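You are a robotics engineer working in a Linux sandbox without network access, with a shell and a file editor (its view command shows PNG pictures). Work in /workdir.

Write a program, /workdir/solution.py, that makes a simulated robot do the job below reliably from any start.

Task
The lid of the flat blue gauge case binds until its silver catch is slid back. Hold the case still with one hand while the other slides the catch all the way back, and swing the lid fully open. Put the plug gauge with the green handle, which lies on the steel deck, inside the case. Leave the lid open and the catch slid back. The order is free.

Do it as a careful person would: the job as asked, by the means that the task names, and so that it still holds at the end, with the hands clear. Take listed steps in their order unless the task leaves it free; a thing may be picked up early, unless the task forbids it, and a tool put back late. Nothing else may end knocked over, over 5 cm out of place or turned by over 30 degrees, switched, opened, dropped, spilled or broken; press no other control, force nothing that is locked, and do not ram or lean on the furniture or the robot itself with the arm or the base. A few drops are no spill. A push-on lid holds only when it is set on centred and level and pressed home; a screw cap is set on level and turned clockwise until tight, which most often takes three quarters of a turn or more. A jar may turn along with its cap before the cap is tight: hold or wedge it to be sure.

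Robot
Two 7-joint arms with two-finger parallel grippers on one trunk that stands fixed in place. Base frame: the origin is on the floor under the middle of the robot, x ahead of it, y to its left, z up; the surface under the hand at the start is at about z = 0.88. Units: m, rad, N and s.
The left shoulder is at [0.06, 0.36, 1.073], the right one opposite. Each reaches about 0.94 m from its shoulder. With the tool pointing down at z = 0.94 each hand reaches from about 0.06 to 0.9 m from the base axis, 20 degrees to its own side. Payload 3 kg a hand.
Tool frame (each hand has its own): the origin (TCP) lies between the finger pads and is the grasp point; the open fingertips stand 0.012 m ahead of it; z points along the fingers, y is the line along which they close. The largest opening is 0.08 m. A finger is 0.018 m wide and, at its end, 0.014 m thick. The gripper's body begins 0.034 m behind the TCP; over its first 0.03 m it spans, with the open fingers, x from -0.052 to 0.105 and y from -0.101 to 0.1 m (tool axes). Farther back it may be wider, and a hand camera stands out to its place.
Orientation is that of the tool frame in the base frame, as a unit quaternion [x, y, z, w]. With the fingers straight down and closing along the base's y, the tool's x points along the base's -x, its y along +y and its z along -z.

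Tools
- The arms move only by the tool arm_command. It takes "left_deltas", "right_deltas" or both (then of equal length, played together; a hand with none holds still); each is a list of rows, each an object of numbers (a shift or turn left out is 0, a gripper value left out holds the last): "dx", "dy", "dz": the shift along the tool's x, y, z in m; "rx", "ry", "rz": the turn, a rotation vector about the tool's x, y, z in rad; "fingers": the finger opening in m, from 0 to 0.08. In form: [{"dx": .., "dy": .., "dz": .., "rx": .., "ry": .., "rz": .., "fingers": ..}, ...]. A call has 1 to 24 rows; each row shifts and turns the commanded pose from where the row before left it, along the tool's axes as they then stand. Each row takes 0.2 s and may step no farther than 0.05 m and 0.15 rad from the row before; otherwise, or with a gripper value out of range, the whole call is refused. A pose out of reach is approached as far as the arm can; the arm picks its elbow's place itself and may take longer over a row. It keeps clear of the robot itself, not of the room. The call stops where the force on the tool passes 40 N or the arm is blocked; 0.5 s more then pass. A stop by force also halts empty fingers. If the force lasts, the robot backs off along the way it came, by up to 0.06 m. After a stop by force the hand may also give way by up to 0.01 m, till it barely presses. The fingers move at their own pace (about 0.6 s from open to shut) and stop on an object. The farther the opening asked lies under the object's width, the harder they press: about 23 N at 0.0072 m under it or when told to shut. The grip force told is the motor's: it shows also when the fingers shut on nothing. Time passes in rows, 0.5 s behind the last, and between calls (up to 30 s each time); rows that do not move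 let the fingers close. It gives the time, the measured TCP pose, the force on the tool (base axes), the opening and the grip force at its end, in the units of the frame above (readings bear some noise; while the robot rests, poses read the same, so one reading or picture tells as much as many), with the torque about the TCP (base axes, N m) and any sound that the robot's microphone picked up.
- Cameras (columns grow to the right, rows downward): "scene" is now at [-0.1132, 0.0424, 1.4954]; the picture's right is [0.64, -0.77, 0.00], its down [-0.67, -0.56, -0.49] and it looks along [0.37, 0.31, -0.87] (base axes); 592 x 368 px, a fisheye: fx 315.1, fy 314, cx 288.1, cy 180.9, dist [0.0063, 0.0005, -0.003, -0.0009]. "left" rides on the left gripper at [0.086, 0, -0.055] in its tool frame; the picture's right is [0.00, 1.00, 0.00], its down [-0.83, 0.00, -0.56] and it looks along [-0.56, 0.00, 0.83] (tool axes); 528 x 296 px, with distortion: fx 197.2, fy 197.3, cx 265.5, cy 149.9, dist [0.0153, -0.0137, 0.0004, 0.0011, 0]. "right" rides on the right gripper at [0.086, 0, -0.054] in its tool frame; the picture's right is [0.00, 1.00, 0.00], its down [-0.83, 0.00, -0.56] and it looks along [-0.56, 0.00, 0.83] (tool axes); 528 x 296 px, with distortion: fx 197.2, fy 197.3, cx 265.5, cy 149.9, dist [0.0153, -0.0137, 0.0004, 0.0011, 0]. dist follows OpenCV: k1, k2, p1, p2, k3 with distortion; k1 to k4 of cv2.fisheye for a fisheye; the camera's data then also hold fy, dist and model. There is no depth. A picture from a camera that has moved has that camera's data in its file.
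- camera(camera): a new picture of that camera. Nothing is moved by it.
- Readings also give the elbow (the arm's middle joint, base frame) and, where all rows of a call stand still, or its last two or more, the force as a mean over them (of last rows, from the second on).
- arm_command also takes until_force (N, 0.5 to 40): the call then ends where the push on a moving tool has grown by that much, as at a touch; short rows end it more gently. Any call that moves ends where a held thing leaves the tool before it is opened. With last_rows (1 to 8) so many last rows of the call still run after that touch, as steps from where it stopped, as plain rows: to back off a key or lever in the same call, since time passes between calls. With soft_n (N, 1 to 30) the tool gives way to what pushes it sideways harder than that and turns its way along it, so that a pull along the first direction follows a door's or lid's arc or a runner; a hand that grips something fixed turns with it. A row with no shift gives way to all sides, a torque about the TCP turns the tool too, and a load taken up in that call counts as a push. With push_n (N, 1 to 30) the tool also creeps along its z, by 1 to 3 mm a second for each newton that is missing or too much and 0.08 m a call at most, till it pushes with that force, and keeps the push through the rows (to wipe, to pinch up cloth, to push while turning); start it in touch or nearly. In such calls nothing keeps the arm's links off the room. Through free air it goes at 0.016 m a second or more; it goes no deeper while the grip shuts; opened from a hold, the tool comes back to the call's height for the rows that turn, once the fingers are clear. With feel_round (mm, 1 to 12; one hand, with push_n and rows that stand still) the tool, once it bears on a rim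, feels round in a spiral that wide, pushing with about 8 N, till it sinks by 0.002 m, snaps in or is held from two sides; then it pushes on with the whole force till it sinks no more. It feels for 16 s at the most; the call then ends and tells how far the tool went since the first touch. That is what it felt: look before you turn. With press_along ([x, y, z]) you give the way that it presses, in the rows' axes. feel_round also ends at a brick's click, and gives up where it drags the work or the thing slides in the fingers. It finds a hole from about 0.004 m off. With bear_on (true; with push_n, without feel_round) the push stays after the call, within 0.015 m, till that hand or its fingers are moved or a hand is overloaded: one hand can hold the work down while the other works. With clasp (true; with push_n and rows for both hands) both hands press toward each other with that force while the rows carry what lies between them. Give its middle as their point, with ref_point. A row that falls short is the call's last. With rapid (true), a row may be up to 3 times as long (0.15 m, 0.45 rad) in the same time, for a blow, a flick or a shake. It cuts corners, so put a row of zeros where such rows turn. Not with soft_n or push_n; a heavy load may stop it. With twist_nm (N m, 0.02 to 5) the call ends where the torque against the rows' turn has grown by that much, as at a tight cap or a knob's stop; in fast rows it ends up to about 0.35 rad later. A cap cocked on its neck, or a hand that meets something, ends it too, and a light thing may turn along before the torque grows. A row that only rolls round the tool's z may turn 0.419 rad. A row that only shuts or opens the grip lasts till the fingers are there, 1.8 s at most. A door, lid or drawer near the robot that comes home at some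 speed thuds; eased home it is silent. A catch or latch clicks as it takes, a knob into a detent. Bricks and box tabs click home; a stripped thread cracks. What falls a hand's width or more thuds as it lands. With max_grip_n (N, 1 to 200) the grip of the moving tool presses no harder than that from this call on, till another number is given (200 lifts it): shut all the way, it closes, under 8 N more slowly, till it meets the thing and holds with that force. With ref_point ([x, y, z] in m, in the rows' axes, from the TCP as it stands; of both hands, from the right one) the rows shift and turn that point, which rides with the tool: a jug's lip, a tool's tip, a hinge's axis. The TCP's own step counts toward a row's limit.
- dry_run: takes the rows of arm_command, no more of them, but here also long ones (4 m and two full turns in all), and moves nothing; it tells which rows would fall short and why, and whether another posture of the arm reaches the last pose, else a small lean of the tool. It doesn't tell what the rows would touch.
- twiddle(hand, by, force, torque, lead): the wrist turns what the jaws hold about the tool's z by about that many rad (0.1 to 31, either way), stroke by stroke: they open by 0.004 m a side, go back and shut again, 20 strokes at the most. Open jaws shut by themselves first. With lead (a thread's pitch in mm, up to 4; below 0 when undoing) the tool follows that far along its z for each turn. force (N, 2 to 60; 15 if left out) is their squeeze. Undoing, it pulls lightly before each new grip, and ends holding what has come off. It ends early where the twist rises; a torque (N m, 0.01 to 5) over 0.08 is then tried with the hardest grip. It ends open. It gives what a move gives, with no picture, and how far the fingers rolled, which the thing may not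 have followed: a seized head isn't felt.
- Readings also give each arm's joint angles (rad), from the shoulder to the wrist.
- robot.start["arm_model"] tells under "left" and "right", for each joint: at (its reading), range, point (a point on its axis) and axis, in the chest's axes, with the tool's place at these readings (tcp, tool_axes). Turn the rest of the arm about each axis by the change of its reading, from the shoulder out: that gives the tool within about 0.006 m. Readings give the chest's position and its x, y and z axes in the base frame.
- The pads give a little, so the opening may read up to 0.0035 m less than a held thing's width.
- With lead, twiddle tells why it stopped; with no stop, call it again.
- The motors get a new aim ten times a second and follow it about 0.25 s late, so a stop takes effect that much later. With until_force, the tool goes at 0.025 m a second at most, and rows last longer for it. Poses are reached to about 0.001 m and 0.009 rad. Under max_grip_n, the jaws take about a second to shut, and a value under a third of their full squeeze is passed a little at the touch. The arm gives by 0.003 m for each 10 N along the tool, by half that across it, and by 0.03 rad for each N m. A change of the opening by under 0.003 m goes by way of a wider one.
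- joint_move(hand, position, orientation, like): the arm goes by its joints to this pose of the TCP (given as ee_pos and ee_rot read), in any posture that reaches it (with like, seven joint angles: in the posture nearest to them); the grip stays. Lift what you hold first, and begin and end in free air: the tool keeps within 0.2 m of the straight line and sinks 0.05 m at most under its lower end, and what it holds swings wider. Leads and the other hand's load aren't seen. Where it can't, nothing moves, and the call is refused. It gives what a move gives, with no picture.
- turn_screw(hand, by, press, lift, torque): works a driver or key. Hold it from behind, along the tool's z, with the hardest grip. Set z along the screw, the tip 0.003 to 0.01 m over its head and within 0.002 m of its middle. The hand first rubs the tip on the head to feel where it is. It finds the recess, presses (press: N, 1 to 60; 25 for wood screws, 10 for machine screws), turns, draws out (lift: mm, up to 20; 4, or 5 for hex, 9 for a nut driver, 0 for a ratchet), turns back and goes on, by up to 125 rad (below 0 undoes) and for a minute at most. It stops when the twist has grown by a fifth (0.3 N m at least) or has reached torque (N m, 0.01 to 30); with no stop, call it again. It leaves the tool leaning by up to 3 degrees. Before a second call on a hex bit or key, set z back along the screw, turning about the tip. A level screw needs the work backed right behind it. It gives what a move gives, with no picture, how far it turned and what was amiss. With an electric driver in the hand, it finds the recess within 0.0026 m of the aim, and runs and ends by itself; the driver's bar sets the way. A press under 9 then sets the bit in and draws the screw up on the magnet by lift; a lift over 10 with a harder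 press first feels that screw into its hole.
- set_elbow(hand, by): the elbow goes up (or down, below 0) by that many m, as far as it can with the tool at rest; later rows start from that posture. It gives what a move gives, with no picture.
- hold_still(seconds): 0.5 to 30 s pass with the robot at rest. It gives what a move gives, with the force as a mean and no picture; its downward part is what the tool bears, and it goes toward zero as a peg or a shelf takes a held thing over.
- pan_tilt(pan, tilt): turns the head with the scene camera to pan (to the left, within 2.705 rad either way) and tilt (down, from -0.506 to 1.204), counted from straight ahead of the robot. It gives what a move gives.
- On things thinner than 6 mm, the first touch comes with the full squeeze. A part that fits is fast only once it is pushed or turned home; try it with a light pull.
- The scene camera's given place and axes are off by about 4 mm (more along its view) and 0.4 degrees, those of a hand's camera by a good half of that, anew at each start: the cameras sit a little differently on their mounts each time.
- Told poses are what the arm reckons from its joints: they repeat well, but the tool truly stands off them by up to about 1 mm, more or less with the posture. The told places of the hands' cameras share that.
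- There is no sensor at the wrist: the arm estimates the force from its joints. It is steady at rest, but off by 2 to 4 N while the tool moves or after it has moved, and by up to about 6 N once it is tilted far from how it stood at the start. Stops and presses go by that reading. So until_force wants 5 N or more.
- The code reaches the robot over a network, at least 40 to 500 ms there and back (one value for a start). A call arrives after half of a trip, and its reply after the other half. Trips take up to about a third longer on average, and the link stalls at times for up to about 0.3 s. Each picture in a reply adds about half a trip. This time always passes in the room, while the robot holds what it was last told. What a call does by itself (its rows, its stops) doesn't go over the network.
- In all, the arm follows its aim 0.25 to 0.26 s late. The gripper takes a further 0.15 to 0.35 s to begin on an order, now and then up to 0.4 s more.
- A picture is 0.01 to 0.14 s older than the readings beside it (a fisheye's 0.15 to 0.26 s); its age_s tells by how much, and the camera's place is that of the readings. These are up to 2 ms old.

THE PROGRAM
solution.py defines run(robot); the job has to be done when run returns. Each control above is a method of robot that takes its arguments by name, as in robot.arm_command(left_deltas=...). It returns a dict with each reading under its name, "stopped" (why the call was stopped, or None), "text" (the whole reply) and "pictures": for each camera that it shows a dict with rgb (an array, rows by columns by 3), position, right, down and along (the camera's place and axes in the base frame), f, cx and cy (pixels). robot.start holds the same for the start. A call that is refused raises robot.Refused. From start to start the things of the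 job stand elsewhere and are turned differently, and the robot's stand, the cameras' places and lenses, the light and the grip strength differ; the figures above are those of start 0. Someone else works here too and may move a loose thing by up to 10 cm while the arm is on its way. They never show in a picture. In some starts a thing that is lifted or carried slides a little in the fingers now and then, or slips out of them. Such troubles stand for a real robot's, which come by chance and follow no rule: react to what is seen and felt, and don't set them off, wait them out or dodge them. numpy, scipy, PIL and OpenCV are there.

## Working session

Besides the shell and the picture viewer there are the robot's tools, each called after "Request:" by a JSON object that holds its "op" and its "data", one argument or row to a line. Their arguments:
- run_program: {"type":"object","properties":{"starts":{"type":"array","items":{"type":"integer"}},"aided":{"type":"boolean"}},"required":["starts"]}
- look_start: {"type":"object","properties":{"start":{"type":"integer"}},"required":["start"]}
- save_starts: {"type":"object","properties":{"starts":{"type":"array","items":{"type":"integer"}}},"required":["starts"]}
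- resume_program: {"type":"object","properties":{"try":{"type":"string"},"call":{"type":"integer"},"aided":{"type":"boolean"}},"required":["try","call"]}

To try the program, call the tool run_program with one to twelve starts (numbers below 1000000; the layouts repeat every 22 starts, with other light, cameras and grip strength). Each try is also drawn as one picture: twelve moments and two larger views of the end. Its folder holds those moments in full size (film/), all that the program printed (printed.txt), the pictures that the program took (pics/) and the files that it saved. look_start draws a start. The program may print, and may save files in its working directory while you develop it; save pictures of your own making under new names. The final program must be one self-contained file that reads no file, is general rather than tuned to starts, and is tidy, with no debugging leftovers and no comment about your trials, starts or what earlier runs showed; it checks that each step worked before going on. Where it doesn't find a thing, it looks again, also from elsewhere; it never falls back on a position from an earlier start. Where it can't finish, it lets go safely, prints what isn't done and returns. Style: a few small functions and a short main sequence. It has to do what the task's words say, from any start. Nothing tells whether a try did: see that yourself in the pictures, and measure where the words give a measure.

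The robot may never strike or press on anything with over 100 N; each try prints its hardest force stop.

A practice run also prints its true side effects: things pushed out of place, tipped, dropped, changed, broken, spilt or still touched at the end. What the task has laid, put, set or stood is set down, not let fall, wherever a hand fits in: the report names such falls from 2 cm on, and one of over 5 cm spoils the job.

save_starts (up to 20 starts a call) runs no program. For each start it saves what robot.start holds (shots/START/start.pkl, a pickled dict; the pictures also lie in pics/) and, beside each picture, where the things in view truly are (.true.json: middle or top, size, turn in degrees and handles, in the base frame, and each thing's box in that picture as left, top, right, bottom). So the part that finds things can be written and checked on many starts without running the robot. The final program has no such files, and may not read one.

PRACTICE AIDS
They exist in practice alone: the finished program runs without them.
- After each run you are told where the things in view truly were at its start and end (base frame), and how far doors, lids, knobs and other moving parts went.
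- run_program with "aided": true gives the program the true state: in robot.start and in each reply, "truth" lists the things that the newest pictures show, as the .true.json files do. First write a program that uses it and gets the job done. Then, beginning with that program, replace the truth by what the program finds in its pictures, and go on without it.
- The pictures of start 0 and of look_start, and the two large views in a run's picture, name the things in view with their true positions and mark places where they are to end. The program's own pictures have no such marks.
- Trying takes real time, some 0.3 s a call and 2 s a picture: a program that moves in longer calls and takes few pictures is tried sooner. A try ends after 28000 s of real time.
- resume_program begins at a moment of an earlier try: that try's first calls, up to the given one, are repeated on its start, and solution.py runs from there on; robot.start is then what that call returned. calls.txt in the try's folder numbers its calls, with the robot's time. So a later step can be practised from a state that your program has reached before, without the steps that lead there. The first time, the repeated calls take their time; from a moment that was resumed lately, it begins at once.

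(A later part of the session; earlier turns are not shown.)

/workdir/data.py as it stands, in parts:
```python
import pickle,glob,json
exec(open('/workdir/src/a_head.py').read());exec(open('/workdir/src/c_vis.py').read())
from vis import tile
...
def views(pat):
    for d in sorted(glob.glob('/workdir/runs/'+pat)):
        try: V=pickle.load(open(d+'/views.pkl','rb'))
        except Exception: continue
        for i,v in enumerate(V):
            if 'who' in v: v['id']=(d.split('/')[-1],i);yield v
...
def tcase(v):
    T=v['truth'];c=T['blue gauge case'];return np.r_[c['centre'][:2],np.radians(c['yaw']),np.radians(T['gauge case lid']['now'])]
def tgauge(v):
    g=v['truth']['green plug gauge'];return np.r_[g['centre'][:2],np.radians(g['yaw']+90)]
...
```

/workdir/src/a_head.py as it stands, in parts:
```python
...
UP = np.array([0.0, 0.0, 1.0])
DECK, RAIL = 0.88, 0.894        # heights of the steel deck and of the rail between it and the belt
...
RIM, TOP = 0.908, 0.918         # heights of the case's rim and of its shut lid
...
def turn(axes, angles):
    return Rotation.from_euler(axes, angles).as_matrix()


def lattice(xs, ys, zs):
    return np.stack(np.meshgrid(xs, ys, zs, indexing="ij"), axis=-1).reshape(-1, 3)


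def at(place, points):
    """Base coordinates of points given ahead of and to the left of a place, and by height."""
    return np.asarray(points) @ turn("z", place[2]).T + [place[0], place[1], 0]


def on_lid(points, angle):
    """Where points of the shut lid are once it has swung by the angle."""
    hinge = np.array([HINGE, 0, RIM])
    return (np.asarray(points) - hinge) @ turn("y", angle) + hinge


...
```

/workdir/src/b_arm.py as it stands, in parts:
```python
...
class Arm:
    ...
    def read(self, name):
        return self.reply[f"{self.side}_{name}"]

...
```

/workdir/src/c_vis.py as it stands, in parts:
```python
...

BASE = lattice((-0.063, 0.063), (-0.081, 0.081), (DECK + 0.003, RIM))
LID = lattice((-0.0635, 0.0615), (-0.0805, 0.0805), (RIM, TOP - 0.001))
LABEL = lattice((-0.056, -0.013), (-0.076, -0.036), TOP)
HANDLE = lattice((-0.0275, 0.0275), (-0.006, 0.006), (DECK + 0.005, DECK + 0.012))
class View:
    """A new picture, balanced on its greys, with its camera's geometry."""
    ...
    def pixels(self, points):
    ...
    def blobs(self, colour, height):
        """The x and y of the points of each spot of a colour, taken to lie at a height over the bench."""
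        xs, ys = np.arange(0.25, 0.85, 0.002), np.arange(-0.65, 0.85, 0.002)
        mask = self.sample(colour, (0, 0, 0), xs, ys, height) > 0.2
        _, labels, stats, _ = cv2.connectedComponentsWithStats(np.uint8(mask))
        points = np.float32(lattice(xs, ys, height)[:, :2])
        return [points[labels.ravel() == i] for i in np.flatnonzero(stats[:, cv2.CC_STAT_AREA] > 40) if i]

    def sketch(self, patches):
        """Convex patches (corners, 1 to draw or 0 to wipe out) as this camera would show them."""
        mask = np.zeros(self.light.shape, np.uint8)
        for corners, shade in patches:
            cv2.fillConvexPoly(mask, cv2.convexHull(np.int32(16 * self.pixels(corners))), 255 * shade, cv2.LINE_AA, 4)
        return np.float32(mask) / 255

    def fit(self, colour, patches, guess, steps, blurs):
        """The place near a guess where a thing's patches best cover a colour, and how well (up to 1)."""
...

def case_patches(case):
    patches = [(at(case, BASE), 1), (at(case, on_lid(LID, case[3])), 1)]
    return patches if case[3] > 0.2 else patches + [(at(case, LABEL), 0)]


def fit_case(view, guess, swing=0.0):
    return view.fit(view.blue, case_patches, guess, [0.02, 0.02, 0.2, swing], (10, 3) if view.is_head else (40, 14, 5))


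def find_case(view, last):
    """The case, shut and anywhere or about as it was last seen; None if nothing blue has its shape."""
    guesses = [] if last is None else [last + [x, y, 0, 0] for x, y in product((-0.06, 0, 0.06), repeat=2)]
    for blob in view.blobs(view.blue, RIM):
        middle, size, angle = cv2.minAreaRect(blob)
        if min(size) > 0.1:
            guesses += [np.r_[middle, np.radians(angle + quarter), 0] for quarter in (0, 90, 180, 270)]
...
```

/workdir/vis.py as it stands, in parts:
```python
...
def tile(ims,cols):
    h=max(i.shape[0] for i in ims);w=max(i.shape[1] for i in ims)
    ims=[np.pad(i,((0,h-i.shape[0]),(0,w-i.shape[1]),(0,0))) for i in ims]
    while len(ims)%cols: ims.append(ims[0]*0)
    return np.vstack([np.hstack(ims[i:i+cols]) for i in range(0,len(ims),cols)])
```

View /workdir/pics/m.png

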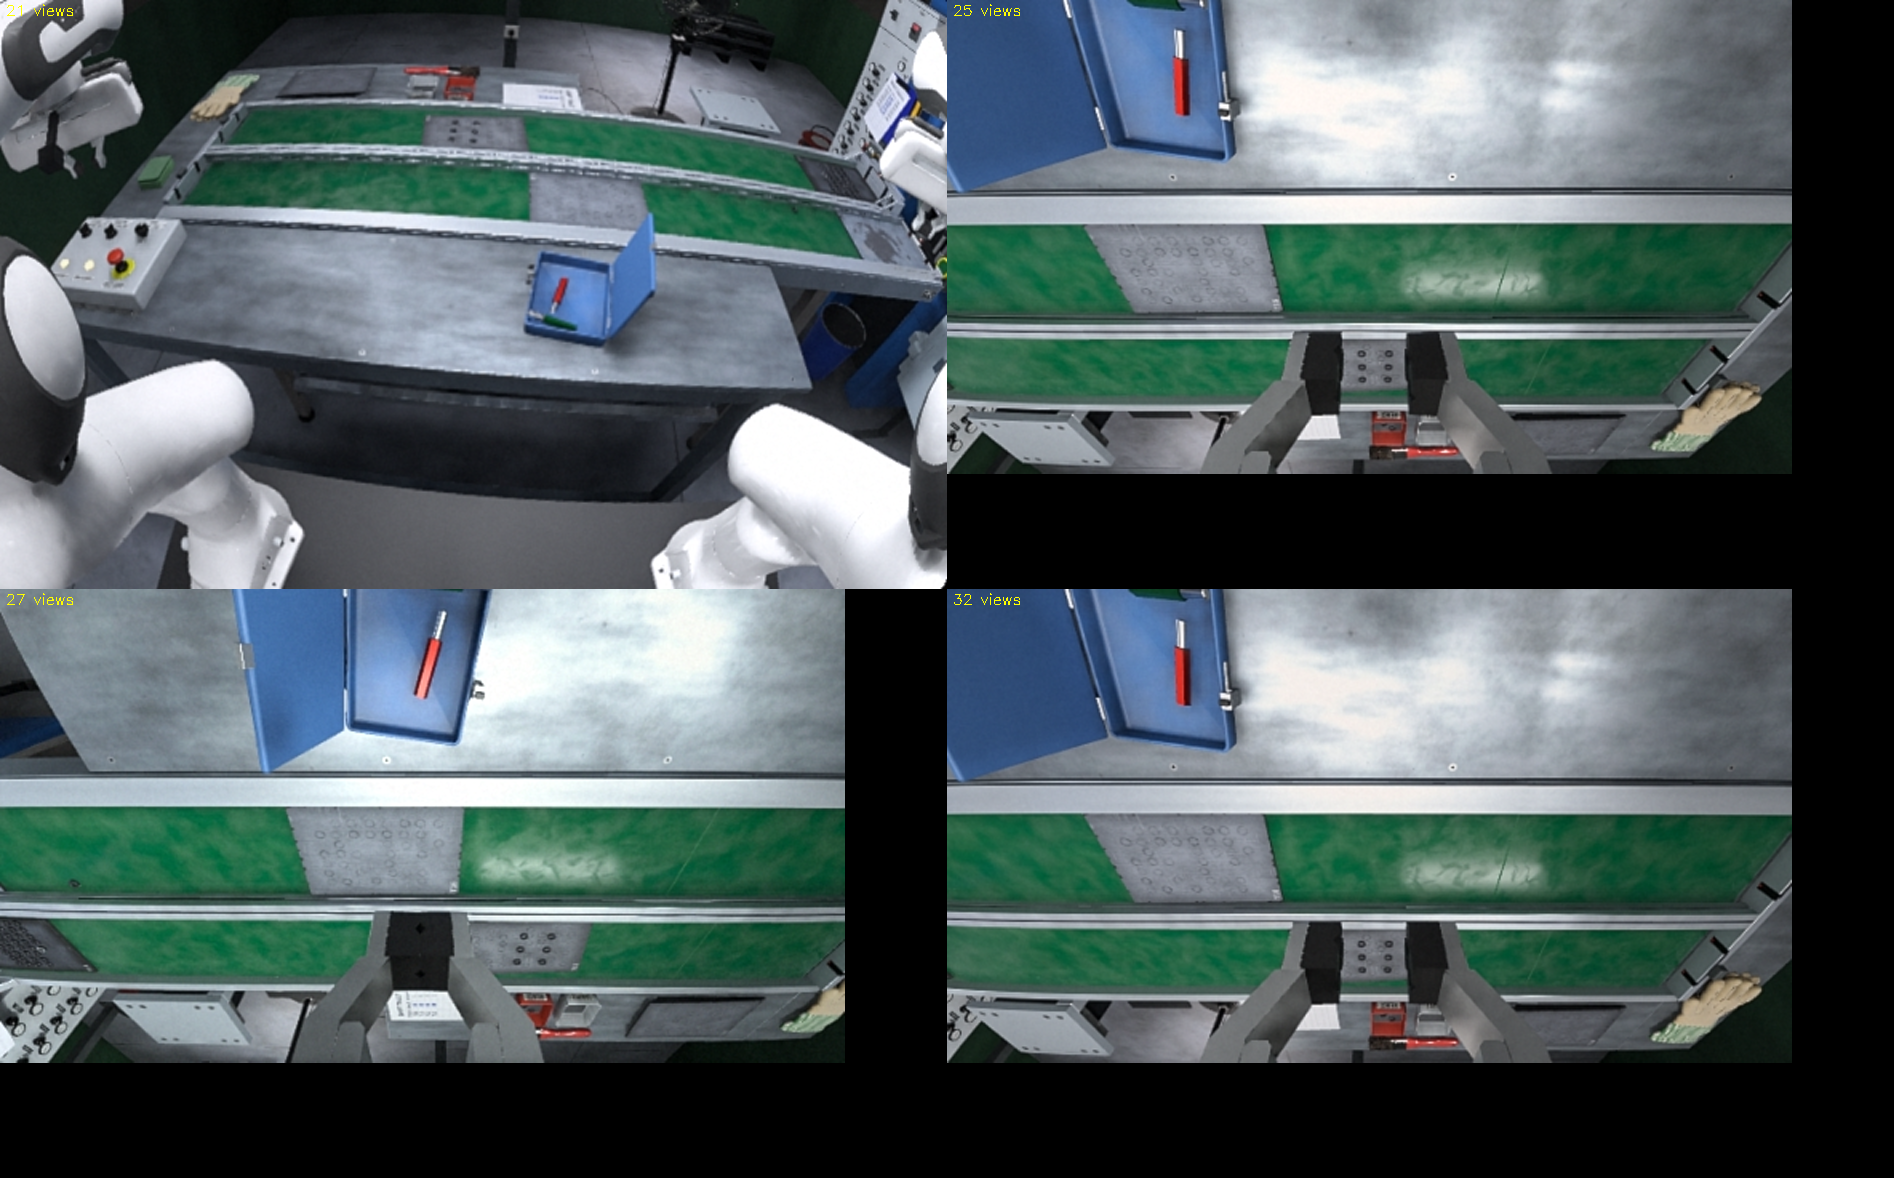

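View /workdir/runs/020_start18/film.png

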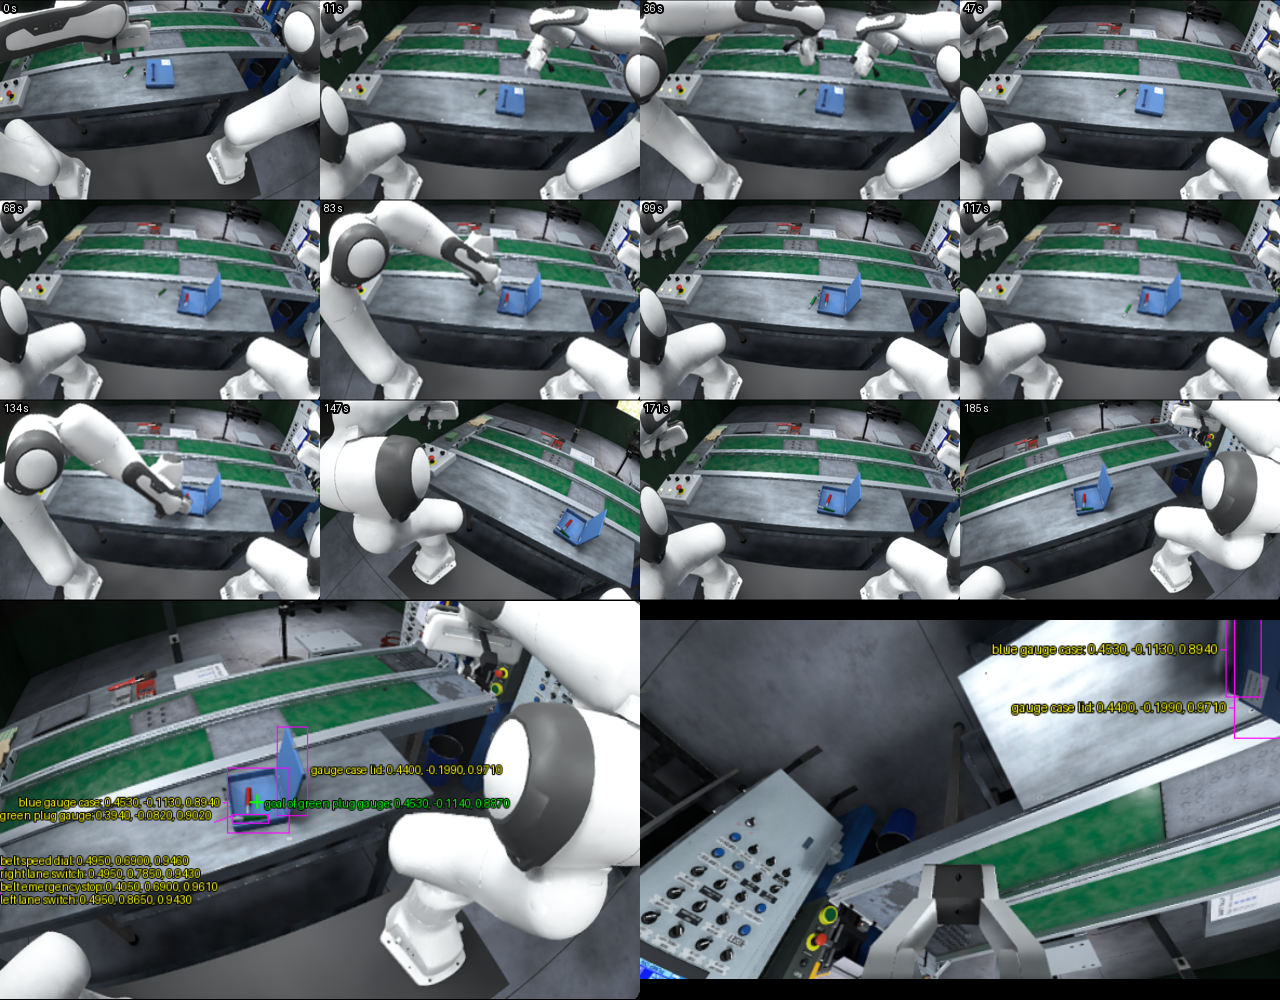

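```bash
cd /workdir && cat > tp_fit.py <<'E'
from data import *
import sys
run=sys.argv[1];ids=[int(x) for x in sys.argv[2].split(',')]
Vv={v['id'][1]:v for v in views(run)}
ims=[]
for i in ids:
    v=Vv[i];V=View(v);t=tcase(v);c,q=fit_case(V,t)
    print(i,((c-t)[:2]@turn('z',t[2])[:2,:2]*1000).round(1),q)
    im=v['rgb'][:,:,::-1].copy();b=cv2.cvtColor(np.uint8(V.blue*510),cv2.COLOR_GRAY2BGR)
    for pl,col in((t,(0,255,0)),(c,(0,0,255))):
        cs,_=cv2.findContours(np.uint8(V.sketch(case_patches(pl))>0.5),cv2.RETR_LIST,cv2.CHAIN_APPROX_NONE);cv2.drawContours(b,cs,-1,col,1)
    ims+=[cv2.resize(x,None,fx=1.6,fy=1.6,interpolation=cv2.INTER_CUBIC) for x in(im,b)]
cv2.imwrite('pics/m.png',tile(ims,2))
E
python3 tp_fit.py 020_start19 7,8,9
```

```text
7 [2.1 1.3] 0.9104804031345998
8 [7.9 0.1] 0.8590633703601994
9 [-0.7  1.6] 0.921664582817371
```

View /workdir/pics/m.png

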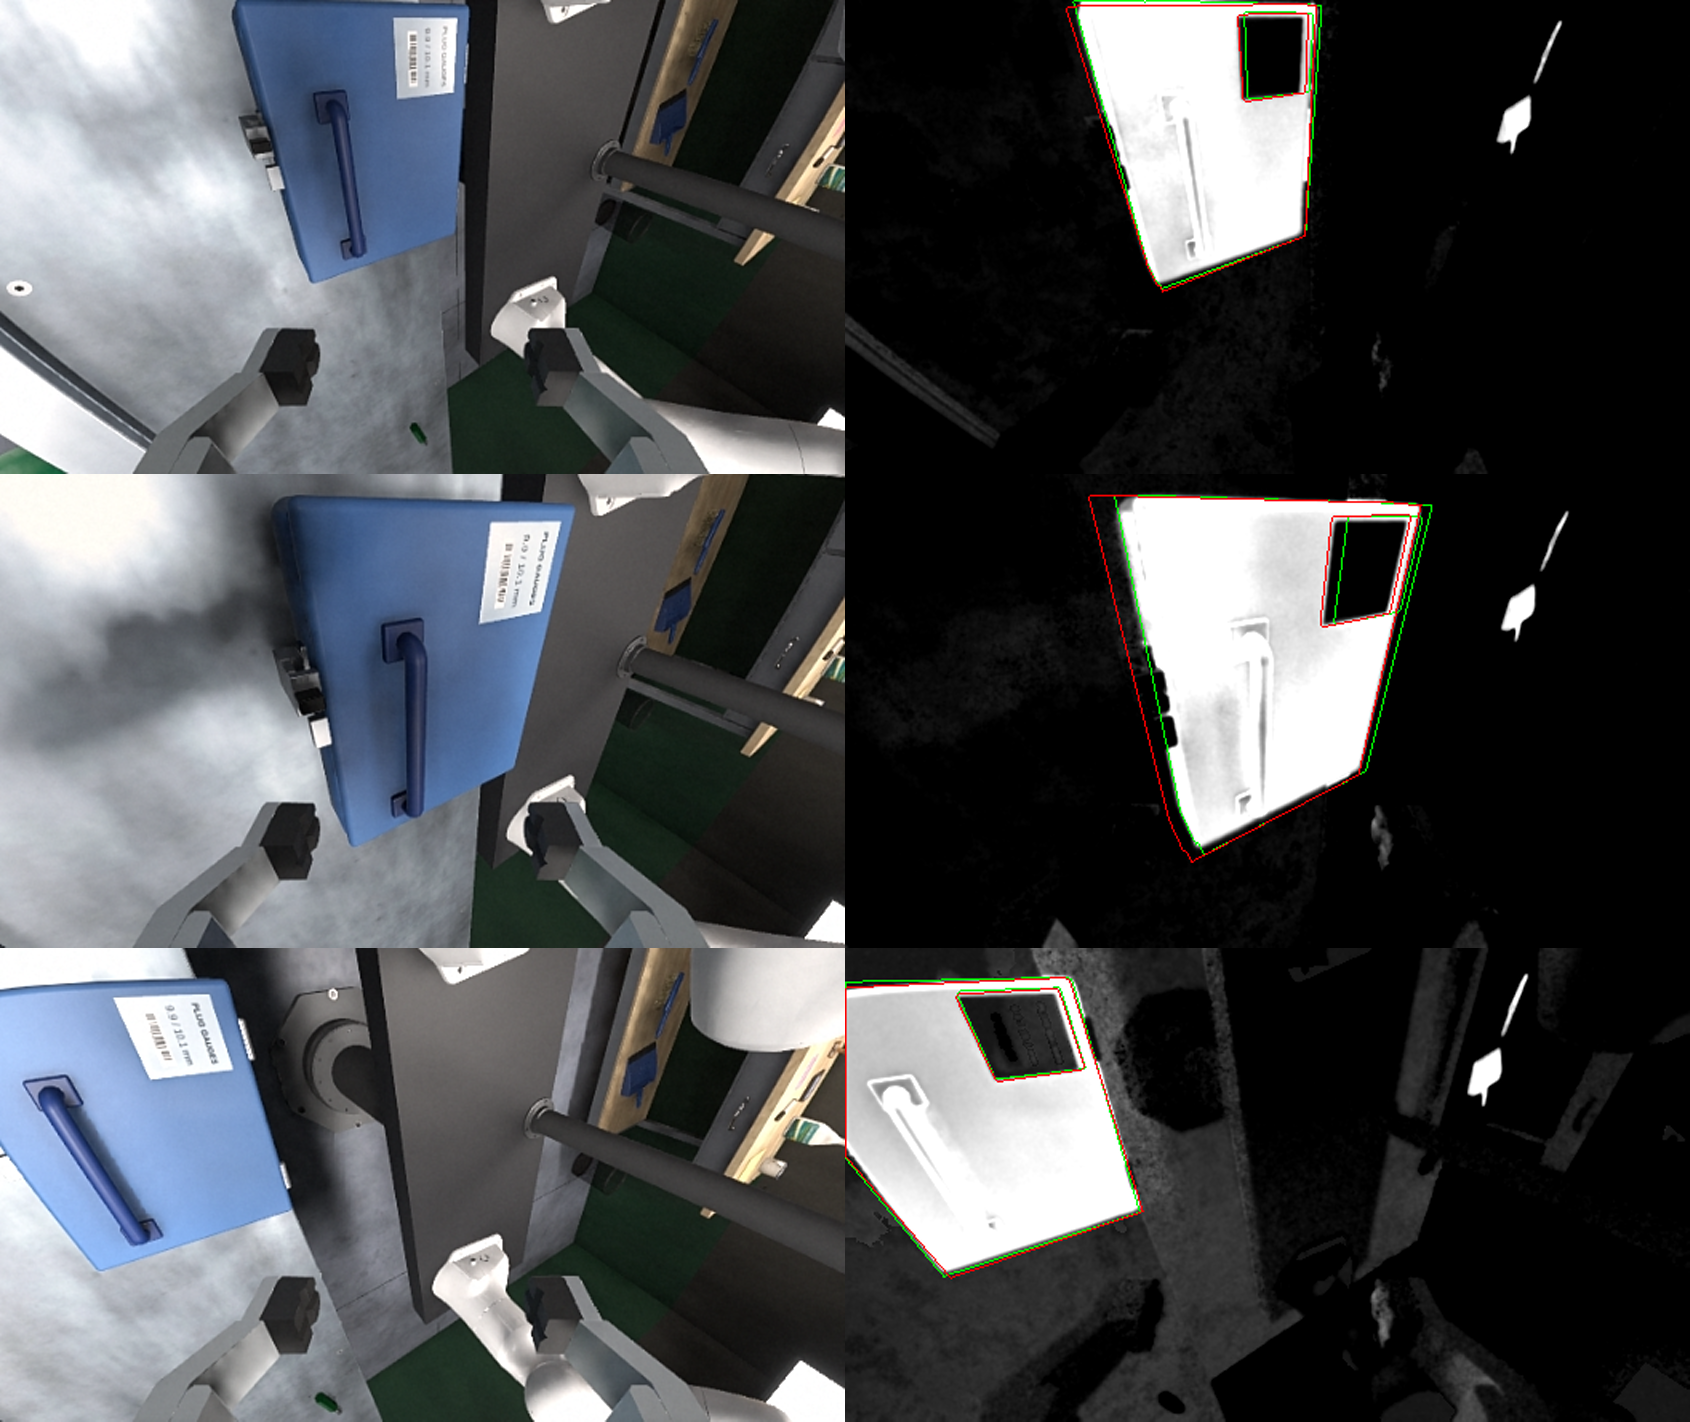

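```bash
cd /workdir && cat > tv9.py <<'E'
from data import *
import data,sys,collections
rows=[v for p in ['018*','019*','020*'] for v in views(p) if v['cam']!='scene' and 'blue gauge case' in v['seen'] and 'see_case' in v['who']]
rows=[v for v in rows if not(v['id'][0]=='020_start19' and v['id'][1]>9)]
Vs=[View(v) for v in rows]
def key(v): return (v['who'][0], round(v['position'][2]*20)/20, 'open' if tcase(v)[3]>1 else 'shut')
def fit2(V,g,dz):
    c,q=V.fit(V.blue,lambda c:[(p+c[4]*UP,s) for p,s in case_patches(c)],np.r_[g,0],[0.02,0.02,0.2,0,dz],(40,14,5))
    return c,q
for dz in (0,0.01):
    res=collections.defaultdict(list)
    for v,V in zip(rows,Vs):
        t=tcase(v)
        c,q=fit2(V,t+[0.004,-0.003,0.02,0],dz)
        e=(at(c,[0.069,0,0])-at(t,[0.069,0,0]))@turn('z',t[2])
        res[key(v)].append([*(1000*e[:2]),np.degrees(c[2]-t[2]),1000*c[4],q])
    print('dz',dz)
    for k in sorted(res):
        r=np.array(res[k]);print('  ',k,len(r),'mean',r.mean(0).round(1),'sd',r.std(0).round(1),'max',np.abs(r[:,:4]).max(0).round(1),r[:,4].min().round(2))
E
time python3 tv9.py
```

```text
dz 0
   ('open_lid', 1.0, 'shut') 21 mean [-0.4  0.3  0.1  0.   0.9] sd [2.8 1.7 0.3 0.  0. ] max [8.2 3.4 0.8 0. ] 0.86
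   ('open_lid', 1.1, 'open') 12 mean [-8.9 -0.5 -0.1  0.   0.9] sd [1.7 1.6 0.7 0.  0. ] max [12.5  3.6  1.4  0. ] 0.89
   ('open_lid', 1.1, 'shut') 21 mean [-0.6  0.8  0.2  0.   1. ] sd [1.6 1.8 0.5 0.  0. ] max [3.6 3.9 1.7 0. ] 0.91
   ('open_lid', 1.15, 'open') 20 mean [-0.2  0.2 -0.   0.   0.9] sd [2.  1.6 0.4 0.  0. ] max [5.  3.1 1.  0. ] 0.83
   ('open_lid', 1.15, 'shut') 1 mean [-0.6  3.   1.2  0.   0.9] sd [0. 0. 0. 0. 0.] max [0.6 3.  1.2 0. ] 0.92
   ('slide_catch', 0.95, 'shut') 28 mean [-0.5  1.8 -0.   0.   0.7] sd [2.5 2.7 0.7 0.  0. ] max [4.6 6.9 2.8 0. ] 0.68
   ('slide_catch', 1.0, 'shut') 41 mean [-0.8  0.8  0.1  0.   0.8] sd [2.3 2.  0.6 0.  0.1] max [6.9 7.4 1.5 0. ] 0.67
   ('slide_catch', 1.05, 'shut') 63 mean [-0.9  0.7 -0.   0.   0.9] sd [2.  1.8 0.5 0.  0. ] max [5.  4.2 1.6 0. ] 0.81
   ('stow_gauge', 1.0, 'open') 15 mean [0.6 0.3 0.2 0.  0.8] sd [1.8 1.8 0.4 0.  0. ] max [4.1 4.2 0.8 0. ] 0.69
   ('stow_gauge', 1.05, 'open') 4 mean [1.2 0.9 0.6 0.  0.8] sd [2.2 2.8 0.2 0.  0. ] max [4.2 4.6 0.8 0. ] 0.76
   ('stow_gauge', 1.1, 'open') 8 mean [0.1 0.7 0.4 0.  0.8] sd [1.8 1.7 0.4 0.  0. ] max [2.9 3.2 0.9 0. ] 0.8
   ('stow_gauge', 1.15, 'open') 20 mean [-0.2 -0.2 -0.   0.   0.9] sd [1.9 1.6 0.5 0.  0. ] max [3.3 3.4 0.8 0. ] 0.81
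   ('stow_gauge', 1.2, 'open') 10 mean [-1.2  1.8  0.   0.   0.9] sd [1.4 2.3 0.5 0.  0. ] max [2.8 5.5 1.  0. ] 0.83
dz 0.01
   ('open_lid', 1.0, 'shut') 21 mean [-1.6  0.2  0.1 -2.3  1. ] sd [1.5 1.6 0.3 2.5 0. ] max [4.7 3.  0.8 6.8] 0.92
   ('open_lid', 1.1, 'open') 12 mean [-8.4 -0.3 -0.1  3.4  0.9] sd [1.7 2.2 1.1 1.6 0. ] max [12.1  4.3  1.8  5.5] 0.89
   ('open_lid', 1.1, 'shut') 21 mean [-1.6  0.4  0.1 -2.7  1. ] sd [1.5 1.7 0.3 2.5 0. ] max [4.9 2.9 0.7 7.5] 0.94
   ('open_lid', 1.15, 'open') 20 mean [-0.2  0.3  0.1 -1.9  0.9] sd [1.9 1.6 0.4 2.  0. ] max [3.8 3.6 1.1 5.9] 0.84
   ('open_lid', 1.15, 'shut') 1 mean [ 0.7  2.4  0.6 -6.   0.9] sd [0. 0. 0. 0. 0.] max [0.7 2.4 0.6 6. ] 0.93
   ('slide_catch', 0.95, 'shut') 28 mean [-2.3  0.6 -0.  -1.4  0.8] sd [2.8 1.7 0.5 2.1 0. ] max [6.2 3.5 1.1 5.7] 0.68
   ('slide_catch', 1.0, 'shut') 41 mean [-1.8  0.3  0.  -1.7  0.8] sd [2.7 1.5 0.5 2.2 0.1] max [6.4 3.9 1.5 6.4] 0.69
   ('slide_catch', 1.05, 'shut') 63 mean [-2.4  0.5  0.1 -2.5  0.9] sd [2.9 1.7 0.4 2.6 0. ] max [7.7 3.9 1.2 7.2] 0.84
   ('stow_gauge', 1.0, 'open') 15 mean [0.6 0.4 0.2 2.4 0.8] sd [1.8 1.9 0.4 1.7 0. ] max [3.9 4.2 0.7 6.7] 0.71
   ('stow_gauge', 1.05, 'open') 4 mean [1.1 0.8 0.5 2.1 0.8] sd [2.2 2.9 0.2 3.  0. ] max [4.1 4.5 0.8 6.5] 0.81
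   ('stow_gauge', 1.1, 'open') 8 mean [0.4 1.  0.5 2.7 0.8] sd [1.8 1.9 0.3 1.3 0. ] max [3.2 4.2 0.8 5.6] 0.8
   ('stow_gauge', 1.15, 'open') 20 mean [-0.2 -0.2 -0.   0.2  0.9] sd [1.8 1.8 0.4 2.3 0. ] max [3.3 4.  0.7 5.7] 0.81
   ('stow_gauge', 1.2, 'open') 10 mean [-1.6  1.5  0.  -2.5  0.9] sd [1.  2.  0.4 3.4 0. ] max [3.1 4.3 0.8 6.4] 0.84
real	0m57.896s
user	0m56.229s
sys	0m1.574s
```

```bash
cd /workdir && cat > tcal.py <<'E'
from data import *
import data,sys,collections
rows=[v for p in ['018*','019*','020*'] for v in views(p) if v['cam']!='scene' and 'blue gauge case' in v['seen'] and 'see_case' in v['who']]
rows=[v for v in rows if not(v['id'][0]=='020_start19' and v['id'][1]>9) and tcase(v)[3]<0.02]
rows=[v for v in rows if v['who'][0]=='open_lid' or v['id'][1] in (1,2)]
print(len(rows))
Vs=[View(v) for v in rows];C=[V.blue-cv2.GaussianBlur(V.blue,(0,0),5) for V in Vs]
P=np.array([-63,63,81,3, -63.5,61.5,80.5,37, -56,-13,-76,-36,38.])
def patches(c,P):
    p=P/1000
    B=lattice(p[0:2],(-p[2],p[2]),(DECK+p[3],RIM));L=lattice(p[4:6],(-p[6],p[6]),(RIM,DECK+p[7]));A=lattice(p[8:10],p[10:12],DECK+p[12])
    return [(at(c,X)+c[3]*UP,s) for X,s in((B,1),(L,1),(A,0))]
T=np.array([np.r_[tcase(v)[:3],0] for v in rows])
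def loc(F): return np.array([np.r_[(f-t)[:2]@turn('z',t[2])[:2,:2],(f-t)[2:]] for f,t in zip(F,T)])
for it in range(5):
    R=[V.fit(V.blue,lambda c:patches(c,P),t,[0.01,0.01,0.1,0.01],(14,5)) for V,t in zip(Vs,T)]
    F=np.array([r[0] for r in R]);E=loc(F);print('mean',(E.mean(0)*1000).round(1),'sd',(E.std(0)*1000).round(1),np.mean([r[1] for r in R]).round(4))
    E-=E.mean(0)
    F=np.array([t+np.r_[turn('z',t[2])[:2,:2]@e[:2],e[2:]] for t,e in zip(T,E)])
    cost=lambda P:-sum(np.vdot(V.sketch(patches(f,P)),c) for V,f,c in zip(Vs,F,C))
    for sweep in range(2):
        for k in range(12):
            ds=np.arange(-2,2.1,0.5);cs=[cost(P+d*np.eye(13)[k]) for d in ds];P=P+ds[np.argmin(cs)]*np.eye(13)[k]
    print(P)
E
time python3 tcal.py
```

```text
83
mean [-1.   0.2  0.9 -1.9] sd [2.  1.5 8.1 2.4] 0.9329
[-64.5  61.5  81.    1.  -63.5  59.5  80.5  36.  -56.5 -12.5 -74.  -35.   38. ]
mean [ 0.2 -0.1 -0.7 -0.5] sd [2.  1.6 7.7 2.3] 0.9364
[-64.5  61.5  81.    1.  -63.5  60.5  80.5  36.  -56.  -12.5 -74.  -34.5  38. ]
mean [ 0.1 -0.2 -0.8 -0.6] sd [2.  1.6 7.8 2.3] 0.9374
[-64.5  61.5  81.    1.  -63.5  61.   80.5  36.  -55.5 -12.5 -74.  -34.5  38. ]
mean [ 0.1 -0.2 -1.2 -0.6] sd [2.  1.6 8.1 2.3] 0.938
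[-64.   61.5  81.    0.  -63.5  61.   80.5  36.  -55.5 -12.5 -74.  -34.5  38. ]
mean [ 0.1 -0.2 -1.  -0.6] sd [2.  1.6 7.8 2.3] 0.9383
[-64.   61.5  81.    0.  -63.5  61.5  80.5  36.  -55.5 -12.5 -74.  -34.5  38. ]
real	1m35.098s
user	1m34.593s
sys	0m0.602s
```

```bash
cd /workdir && cat > ed.py <<'E'
def edit(p,pairs):
    p='/workdir/src/'+p;s=open(p).read()
    for a,b in pairs:
        assert s.count(a)==1,(s.count(a),a)
        s=s.replace(a,b)
    open(p,'w').write(s)
E
python3 - <<'E'
from ed import edit
edit('c_vis.py',[
('''BASE = lattice((-0.063, 0.063), (-0.081, 0.081), (DECK + 0.003, RIM))
LID = lattice((-0.0635, 0.0615), (-0.0805, 0.0805), (RIM, TOP - 0.001))
LABEL = lattice((-0.056, -0.013), (-0.076, -0.036), TOP)''','''BASE = lattice((-0.064, 0.0615), (-0.081, 0.081), (DECK + 0.001, RIM))
LID = lattice((-0.0635, 0.061), (-0.0805, 0.0805), (RIM, TOP - 0.002))
LABEL = lattice((-0.0555, -0.0125), (-0.074, -0.0345), TOP)'''),
])
E
sed -i 's/for dz in (0,0.01)/for dz in (0,0.01)/' tv9.py; python3 tv9.py
```

```text
dz 0
   ('open_lid', 1.0, 'shut') 21 mean [0.2 0.2 0.1 0.  0.9] sd [2.3 1.6 0.4 0.  0. ] max [6.  3.1 1.  0. ] 0.9
   ('open_lid', 1.1, 'open') 12 mean [-9.8 -0.5 -0.1  0.   0.9] sd [1.7 1.5 0.5 0.  0. ] max [13.5  3.5  1.1  0. ] 0.89
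   ('open_lid', 1.1, 'shut') 21 mean [-0.2  0.4  0.1  0.   1. ] sd [1.5 1.7 0.4 0.  0. ] max [2.7 3.3 1.1 0. ] 0.95
   ('open_lid', 1.15, 'open') 20 mean [-0.1  0.3  0.   0.   0.9] sd [1.6 1.7 0.4 0.  0. ] max [3.3 3.8 1.  0. ] 0.84
   ('open_lid', 1.15, 'shut') 1 mean [-0.4  1.7  0.8  0.   0.9] sd [0. 0. 0. 0. 0.] max [0.4 1.7 0.8 0. ] 0.93
   ('slide_catch', 0.95, 'shut') 28 mean [-1.4  0.6 -0.1  0.   0.8] sd [2.3 2.1 0.5 0.  0. ] max [5.6 5.1 1.1 0. ] 0.7
   ('slide_catch', 1.0, 'shut') 41 mean [-0.4  0.2 -0.1  0.   0.8] sd [2.5 2.1 0.7 0.  0.1] max [4.9 6.  1.9 0. ] 0.67
   ('slide_catch', 1.05, 'shut') 63 mean [-0.7  0.3  0.1  0.   0.9] sd [2.1 1.8 0.5 0.  0. ] max [4.9 4.7 1.5 0. ] 0.83
   ('stow_gauge', 1.0, 'open') 15 mean [2.1 0.3 0.2 0.  0.8] sd [1.9 1.8 0.4 0.  0. ] max [5.6 4.4 0.7 0. ] 0.69
   ('stow_gauge', 1.05, 'open') 4 mean [2.6 0.8 0.5 0.  0.8] sd [2.2 2.7 0.3 0.  0. ] max [5.7 4.5 0.9 0. ] 0.77
   ('stow_gauge', 1.1, 'open') 8 mean [1.4 0.7 0.4 0.  0.8] sd [1.8 1.6 0.5 0.  0. ] max [4.2 2.9 1.  0. ] 0.8
   ('stow_gauge', 1.15, 'open') 20 mean [ 1.  -0.3 -0.1  0.   0.9] sd [2.  1.4 0.5 0.  0. ] max [4.5 2.9 0.8 0. ] 0.8
   ('stow_gauge', 1.2, 'open') 10 mean [-0.1  1.7 -0.   0.   0.9] sd [1.5 2.3 0.5 0.  0. ] max [2.  5.3 0.9 0. ] 0.83
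dz 0.01
   ('open_lid', 1.0, 'shut') 21 mean [-0.5  0.1  0.1 -0.7  1. ] sd [1.5 1.6 0.3 2.5 0. ] max [3.4 2.9 0.7 5.2] 0.94
   ('open_lid', 1.1, 'open') 12 mean [-9.2 -0.2 -0.1  3.9  0.9] sd [1.7 1.9 0.9 1.6 0. ] max [13.   3.6  1.6  5.6] 0.89
   ('open_lid', 1.1, 'shut') 21 mean [-0.4  0.3  0.1 -0.5  1. ] sd [1.6 1.7 0.3 2.5 0. ] max [3.6 2.8 0.8 5.5] 0.95
   ('open_lid', 1.15, 'open') 20 mean [-0.   0.4  0.   0.1  0.9] sd [1.6 1.7 0.3 1.9 0. ] max [3.4 3.7 0.9 3.6] 0.84
   ('open_lid', 1.15, 'shut') 1 mean [ 0.7  1.2  0.3 -4.5  0.9] sd [0. 0. 0. 0. 0.] max [0.7 1.2 0.3 4.5] 0.93
   ('slide_catch', 0.95, 'shut') 28 mean [-1.8  0.6  0.  -0.3  0.8] sd [2.5 1.6 0.4 2.1 0. ] max [6.3 2.9 0.9 4.4] 0.69
   ('slide_catch', 1.0, 'shut') 41 mean [-0.8 -0.1 -0.1 -0.8  0.8] sd [2.8 1.7 0.5 2.2 0.1] max [5.7 5.2 1.1 5.2] 0.69
   ('slide_catch', 1.05, 'shut') 63 mean [-1.6  0.2  0.2 -1.2  0.9] sd [2.6 1.8 0.5 2.5 0. ] max [6.5 4.9 1.2 5.6] 0.85
   ('stow_gauge', 1.0, 'open') 15 mean [2.1 0.4 0.2 2.6 0.8] sd [1.8 1.9 0.4 1.7 0. ] max [5.4 4.3 0.7 7. ] 0.71
   ('stow_gauge', 1.05, 'open') 4 mean [2.6 0.9 0.5 2.4 0.8] sd [2.2 2.9 0.2 2.9 0. ] max [5.5 4.5 0.8 6.8] 0.81
   ('stow_gauge', 1.1, 'open') 8 mean [1.7 0.9 0.4 3.8 0.8] sd [1.9 2.  0.4 1.4 0. ] max [4.6 4.2 0.8 6.9] 0.8
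   ('stow_gauge', 1.15, 'open') 20 mean [ 1.1 -0.1 -0.1  1.7  0.9] sd [1.9 1.8 0.4 2.2 0. ] max [4.7 4.1 0.9 7.1] 0.81
   ('stow_gauge', 1.2, 'open') 10 mean [-0.3  1.7 -0.  -0.8  0.9] sd [1.  2.  0.4 3.5 0. ] max [1.8 4.4 0.7 4.9] 0.83
```

```bash
cd /workdir && python3 - <<'E'
from ed import edit
edit('c_vis.py',[
('''BASE = lattice((-0.064, 0.0615), (-0.081, 0.081), (DECK + 0.001, RIM))''','''BASE = lattice((-0.064, 0.0625), (-0.081, 0.081), (DECK + 0.002, RIM))'''),
('''def case_patches(case):
    patches = [(at(case, BASE), 1), (at(case, on_lid(LID, case[3])), 1)]
    return patches if case[3] > 0.2 else patches + [(at(case, LABEL), 0)]


def fit_case(view, guess, swing=0.0):
    return view.fit(view.blue, case_patches, guess, [0.02, 0.02, 0.2, swing], (10, 3) if view.is_head else (40, 14, 5))
''','''def fit_case(view, guess, swing=0.0):
    """The case near a guess, and the match. Its height is left free for a hand camera's error."""
    def patches(case):
        parts = [(BASE, 1), (on_lid(LID, case[3]), 1)] + ([(LABEL, 0)] if case[3] < 0.2 else [])
        return [(at(case, corners) + case[4] * UP, shade) for corners, shade in parts]

    lift, blurs = (0.0, (10, 3)) if view.is_head else (0.01, (40, 14, 5))
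    case, match = view.fit(view.blue, patches, np.r_[guess, 0], [0.02, 0.02, 0.2, swing, lift], blurs)
    return case[:4], match
'''),
])
E
cat > tm.py <<'E'
from data import *
import sys
run=sys.argv[1];ids=[int(x) for x in sys.argv[2].split(',')]
Vv={v['id'][1]:v for v in views(run)}
ims=[]
for i in ids:
    v=Vv[i];V=View(v)
    t=tgauge(v);p=V.pixels(at(t,[[0,0,0.89]]))[0].astype(int);r=30 if V.is_head else 60
    qs=[]
    for blob in V.blobs(V.green,DECK+0.007):
        m,sz,a=cv2.minAreaRect(blob)
        if np.linalg.norm(m-t[:2])>0.06: continue
        g,q=V.fit(V.green,lambda p:[(at(p,HANDLE),1)],np.r_[m,np.radians(a+90*(sz[1]>sz[0]))],[0.004,0.004,0.1],(3,))
        qs.append((np.round(m,3),np.round(sz,3),round(q,2),len(blob)))
    print(i,v['truth']['green plug gauge']['centre'],qs)
    for im in (v['rgb'][:,:,::-1],cv2.cvtColor(np.uint8(V.green*510),cv2.COLOR_GRAY2BGR)):
        im=np.pad(im,((r,r),(r,r),(0,0)))[max(p[1],0):p[1]+2*r,max(p[0],0):p[0]+2*r];ims.append(cv2.resize(im,(300,300),interpolation=cv2.INTER_NEAREST))
cv2.imwrite('pics/m.png',tile(ims,6))
E
python3 tm.py 020_start18 14,21,22,23,28,29
```

```text
14 [0.439, -0.017, 0.886] [(array([ 0.459, -0.023]), array([0.013, 0.056]), np.float64(0.88), 179)]
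21 [0.394, -0.082, 0.902] [(array([ 0.407, -0.093]), array([0.039, 0.009]), np.float64(0.55), 75)]
22 [0.394, -0.082, 0.902] [(array([ 0.407, -0.094]), array([0.037, 0.009]), np.float64(0.55), 74)]
23 [0.394, -0.082, 0.902] [(array([ 0.408, -0.092]), array([0.04 , 0.009]), np.float64(0.57), 82)]
28 [0.394, -0.082, 0.902] [(array([ 0.407, -0.093]), array([0.039, 0.009]), np.float64(0.55), 77)]
29 [0.394, -0.082, 0.902] [(array([ 0.406, -0.094]), array([0.04, 0.01]), np.float64(0.55), 80)]
```

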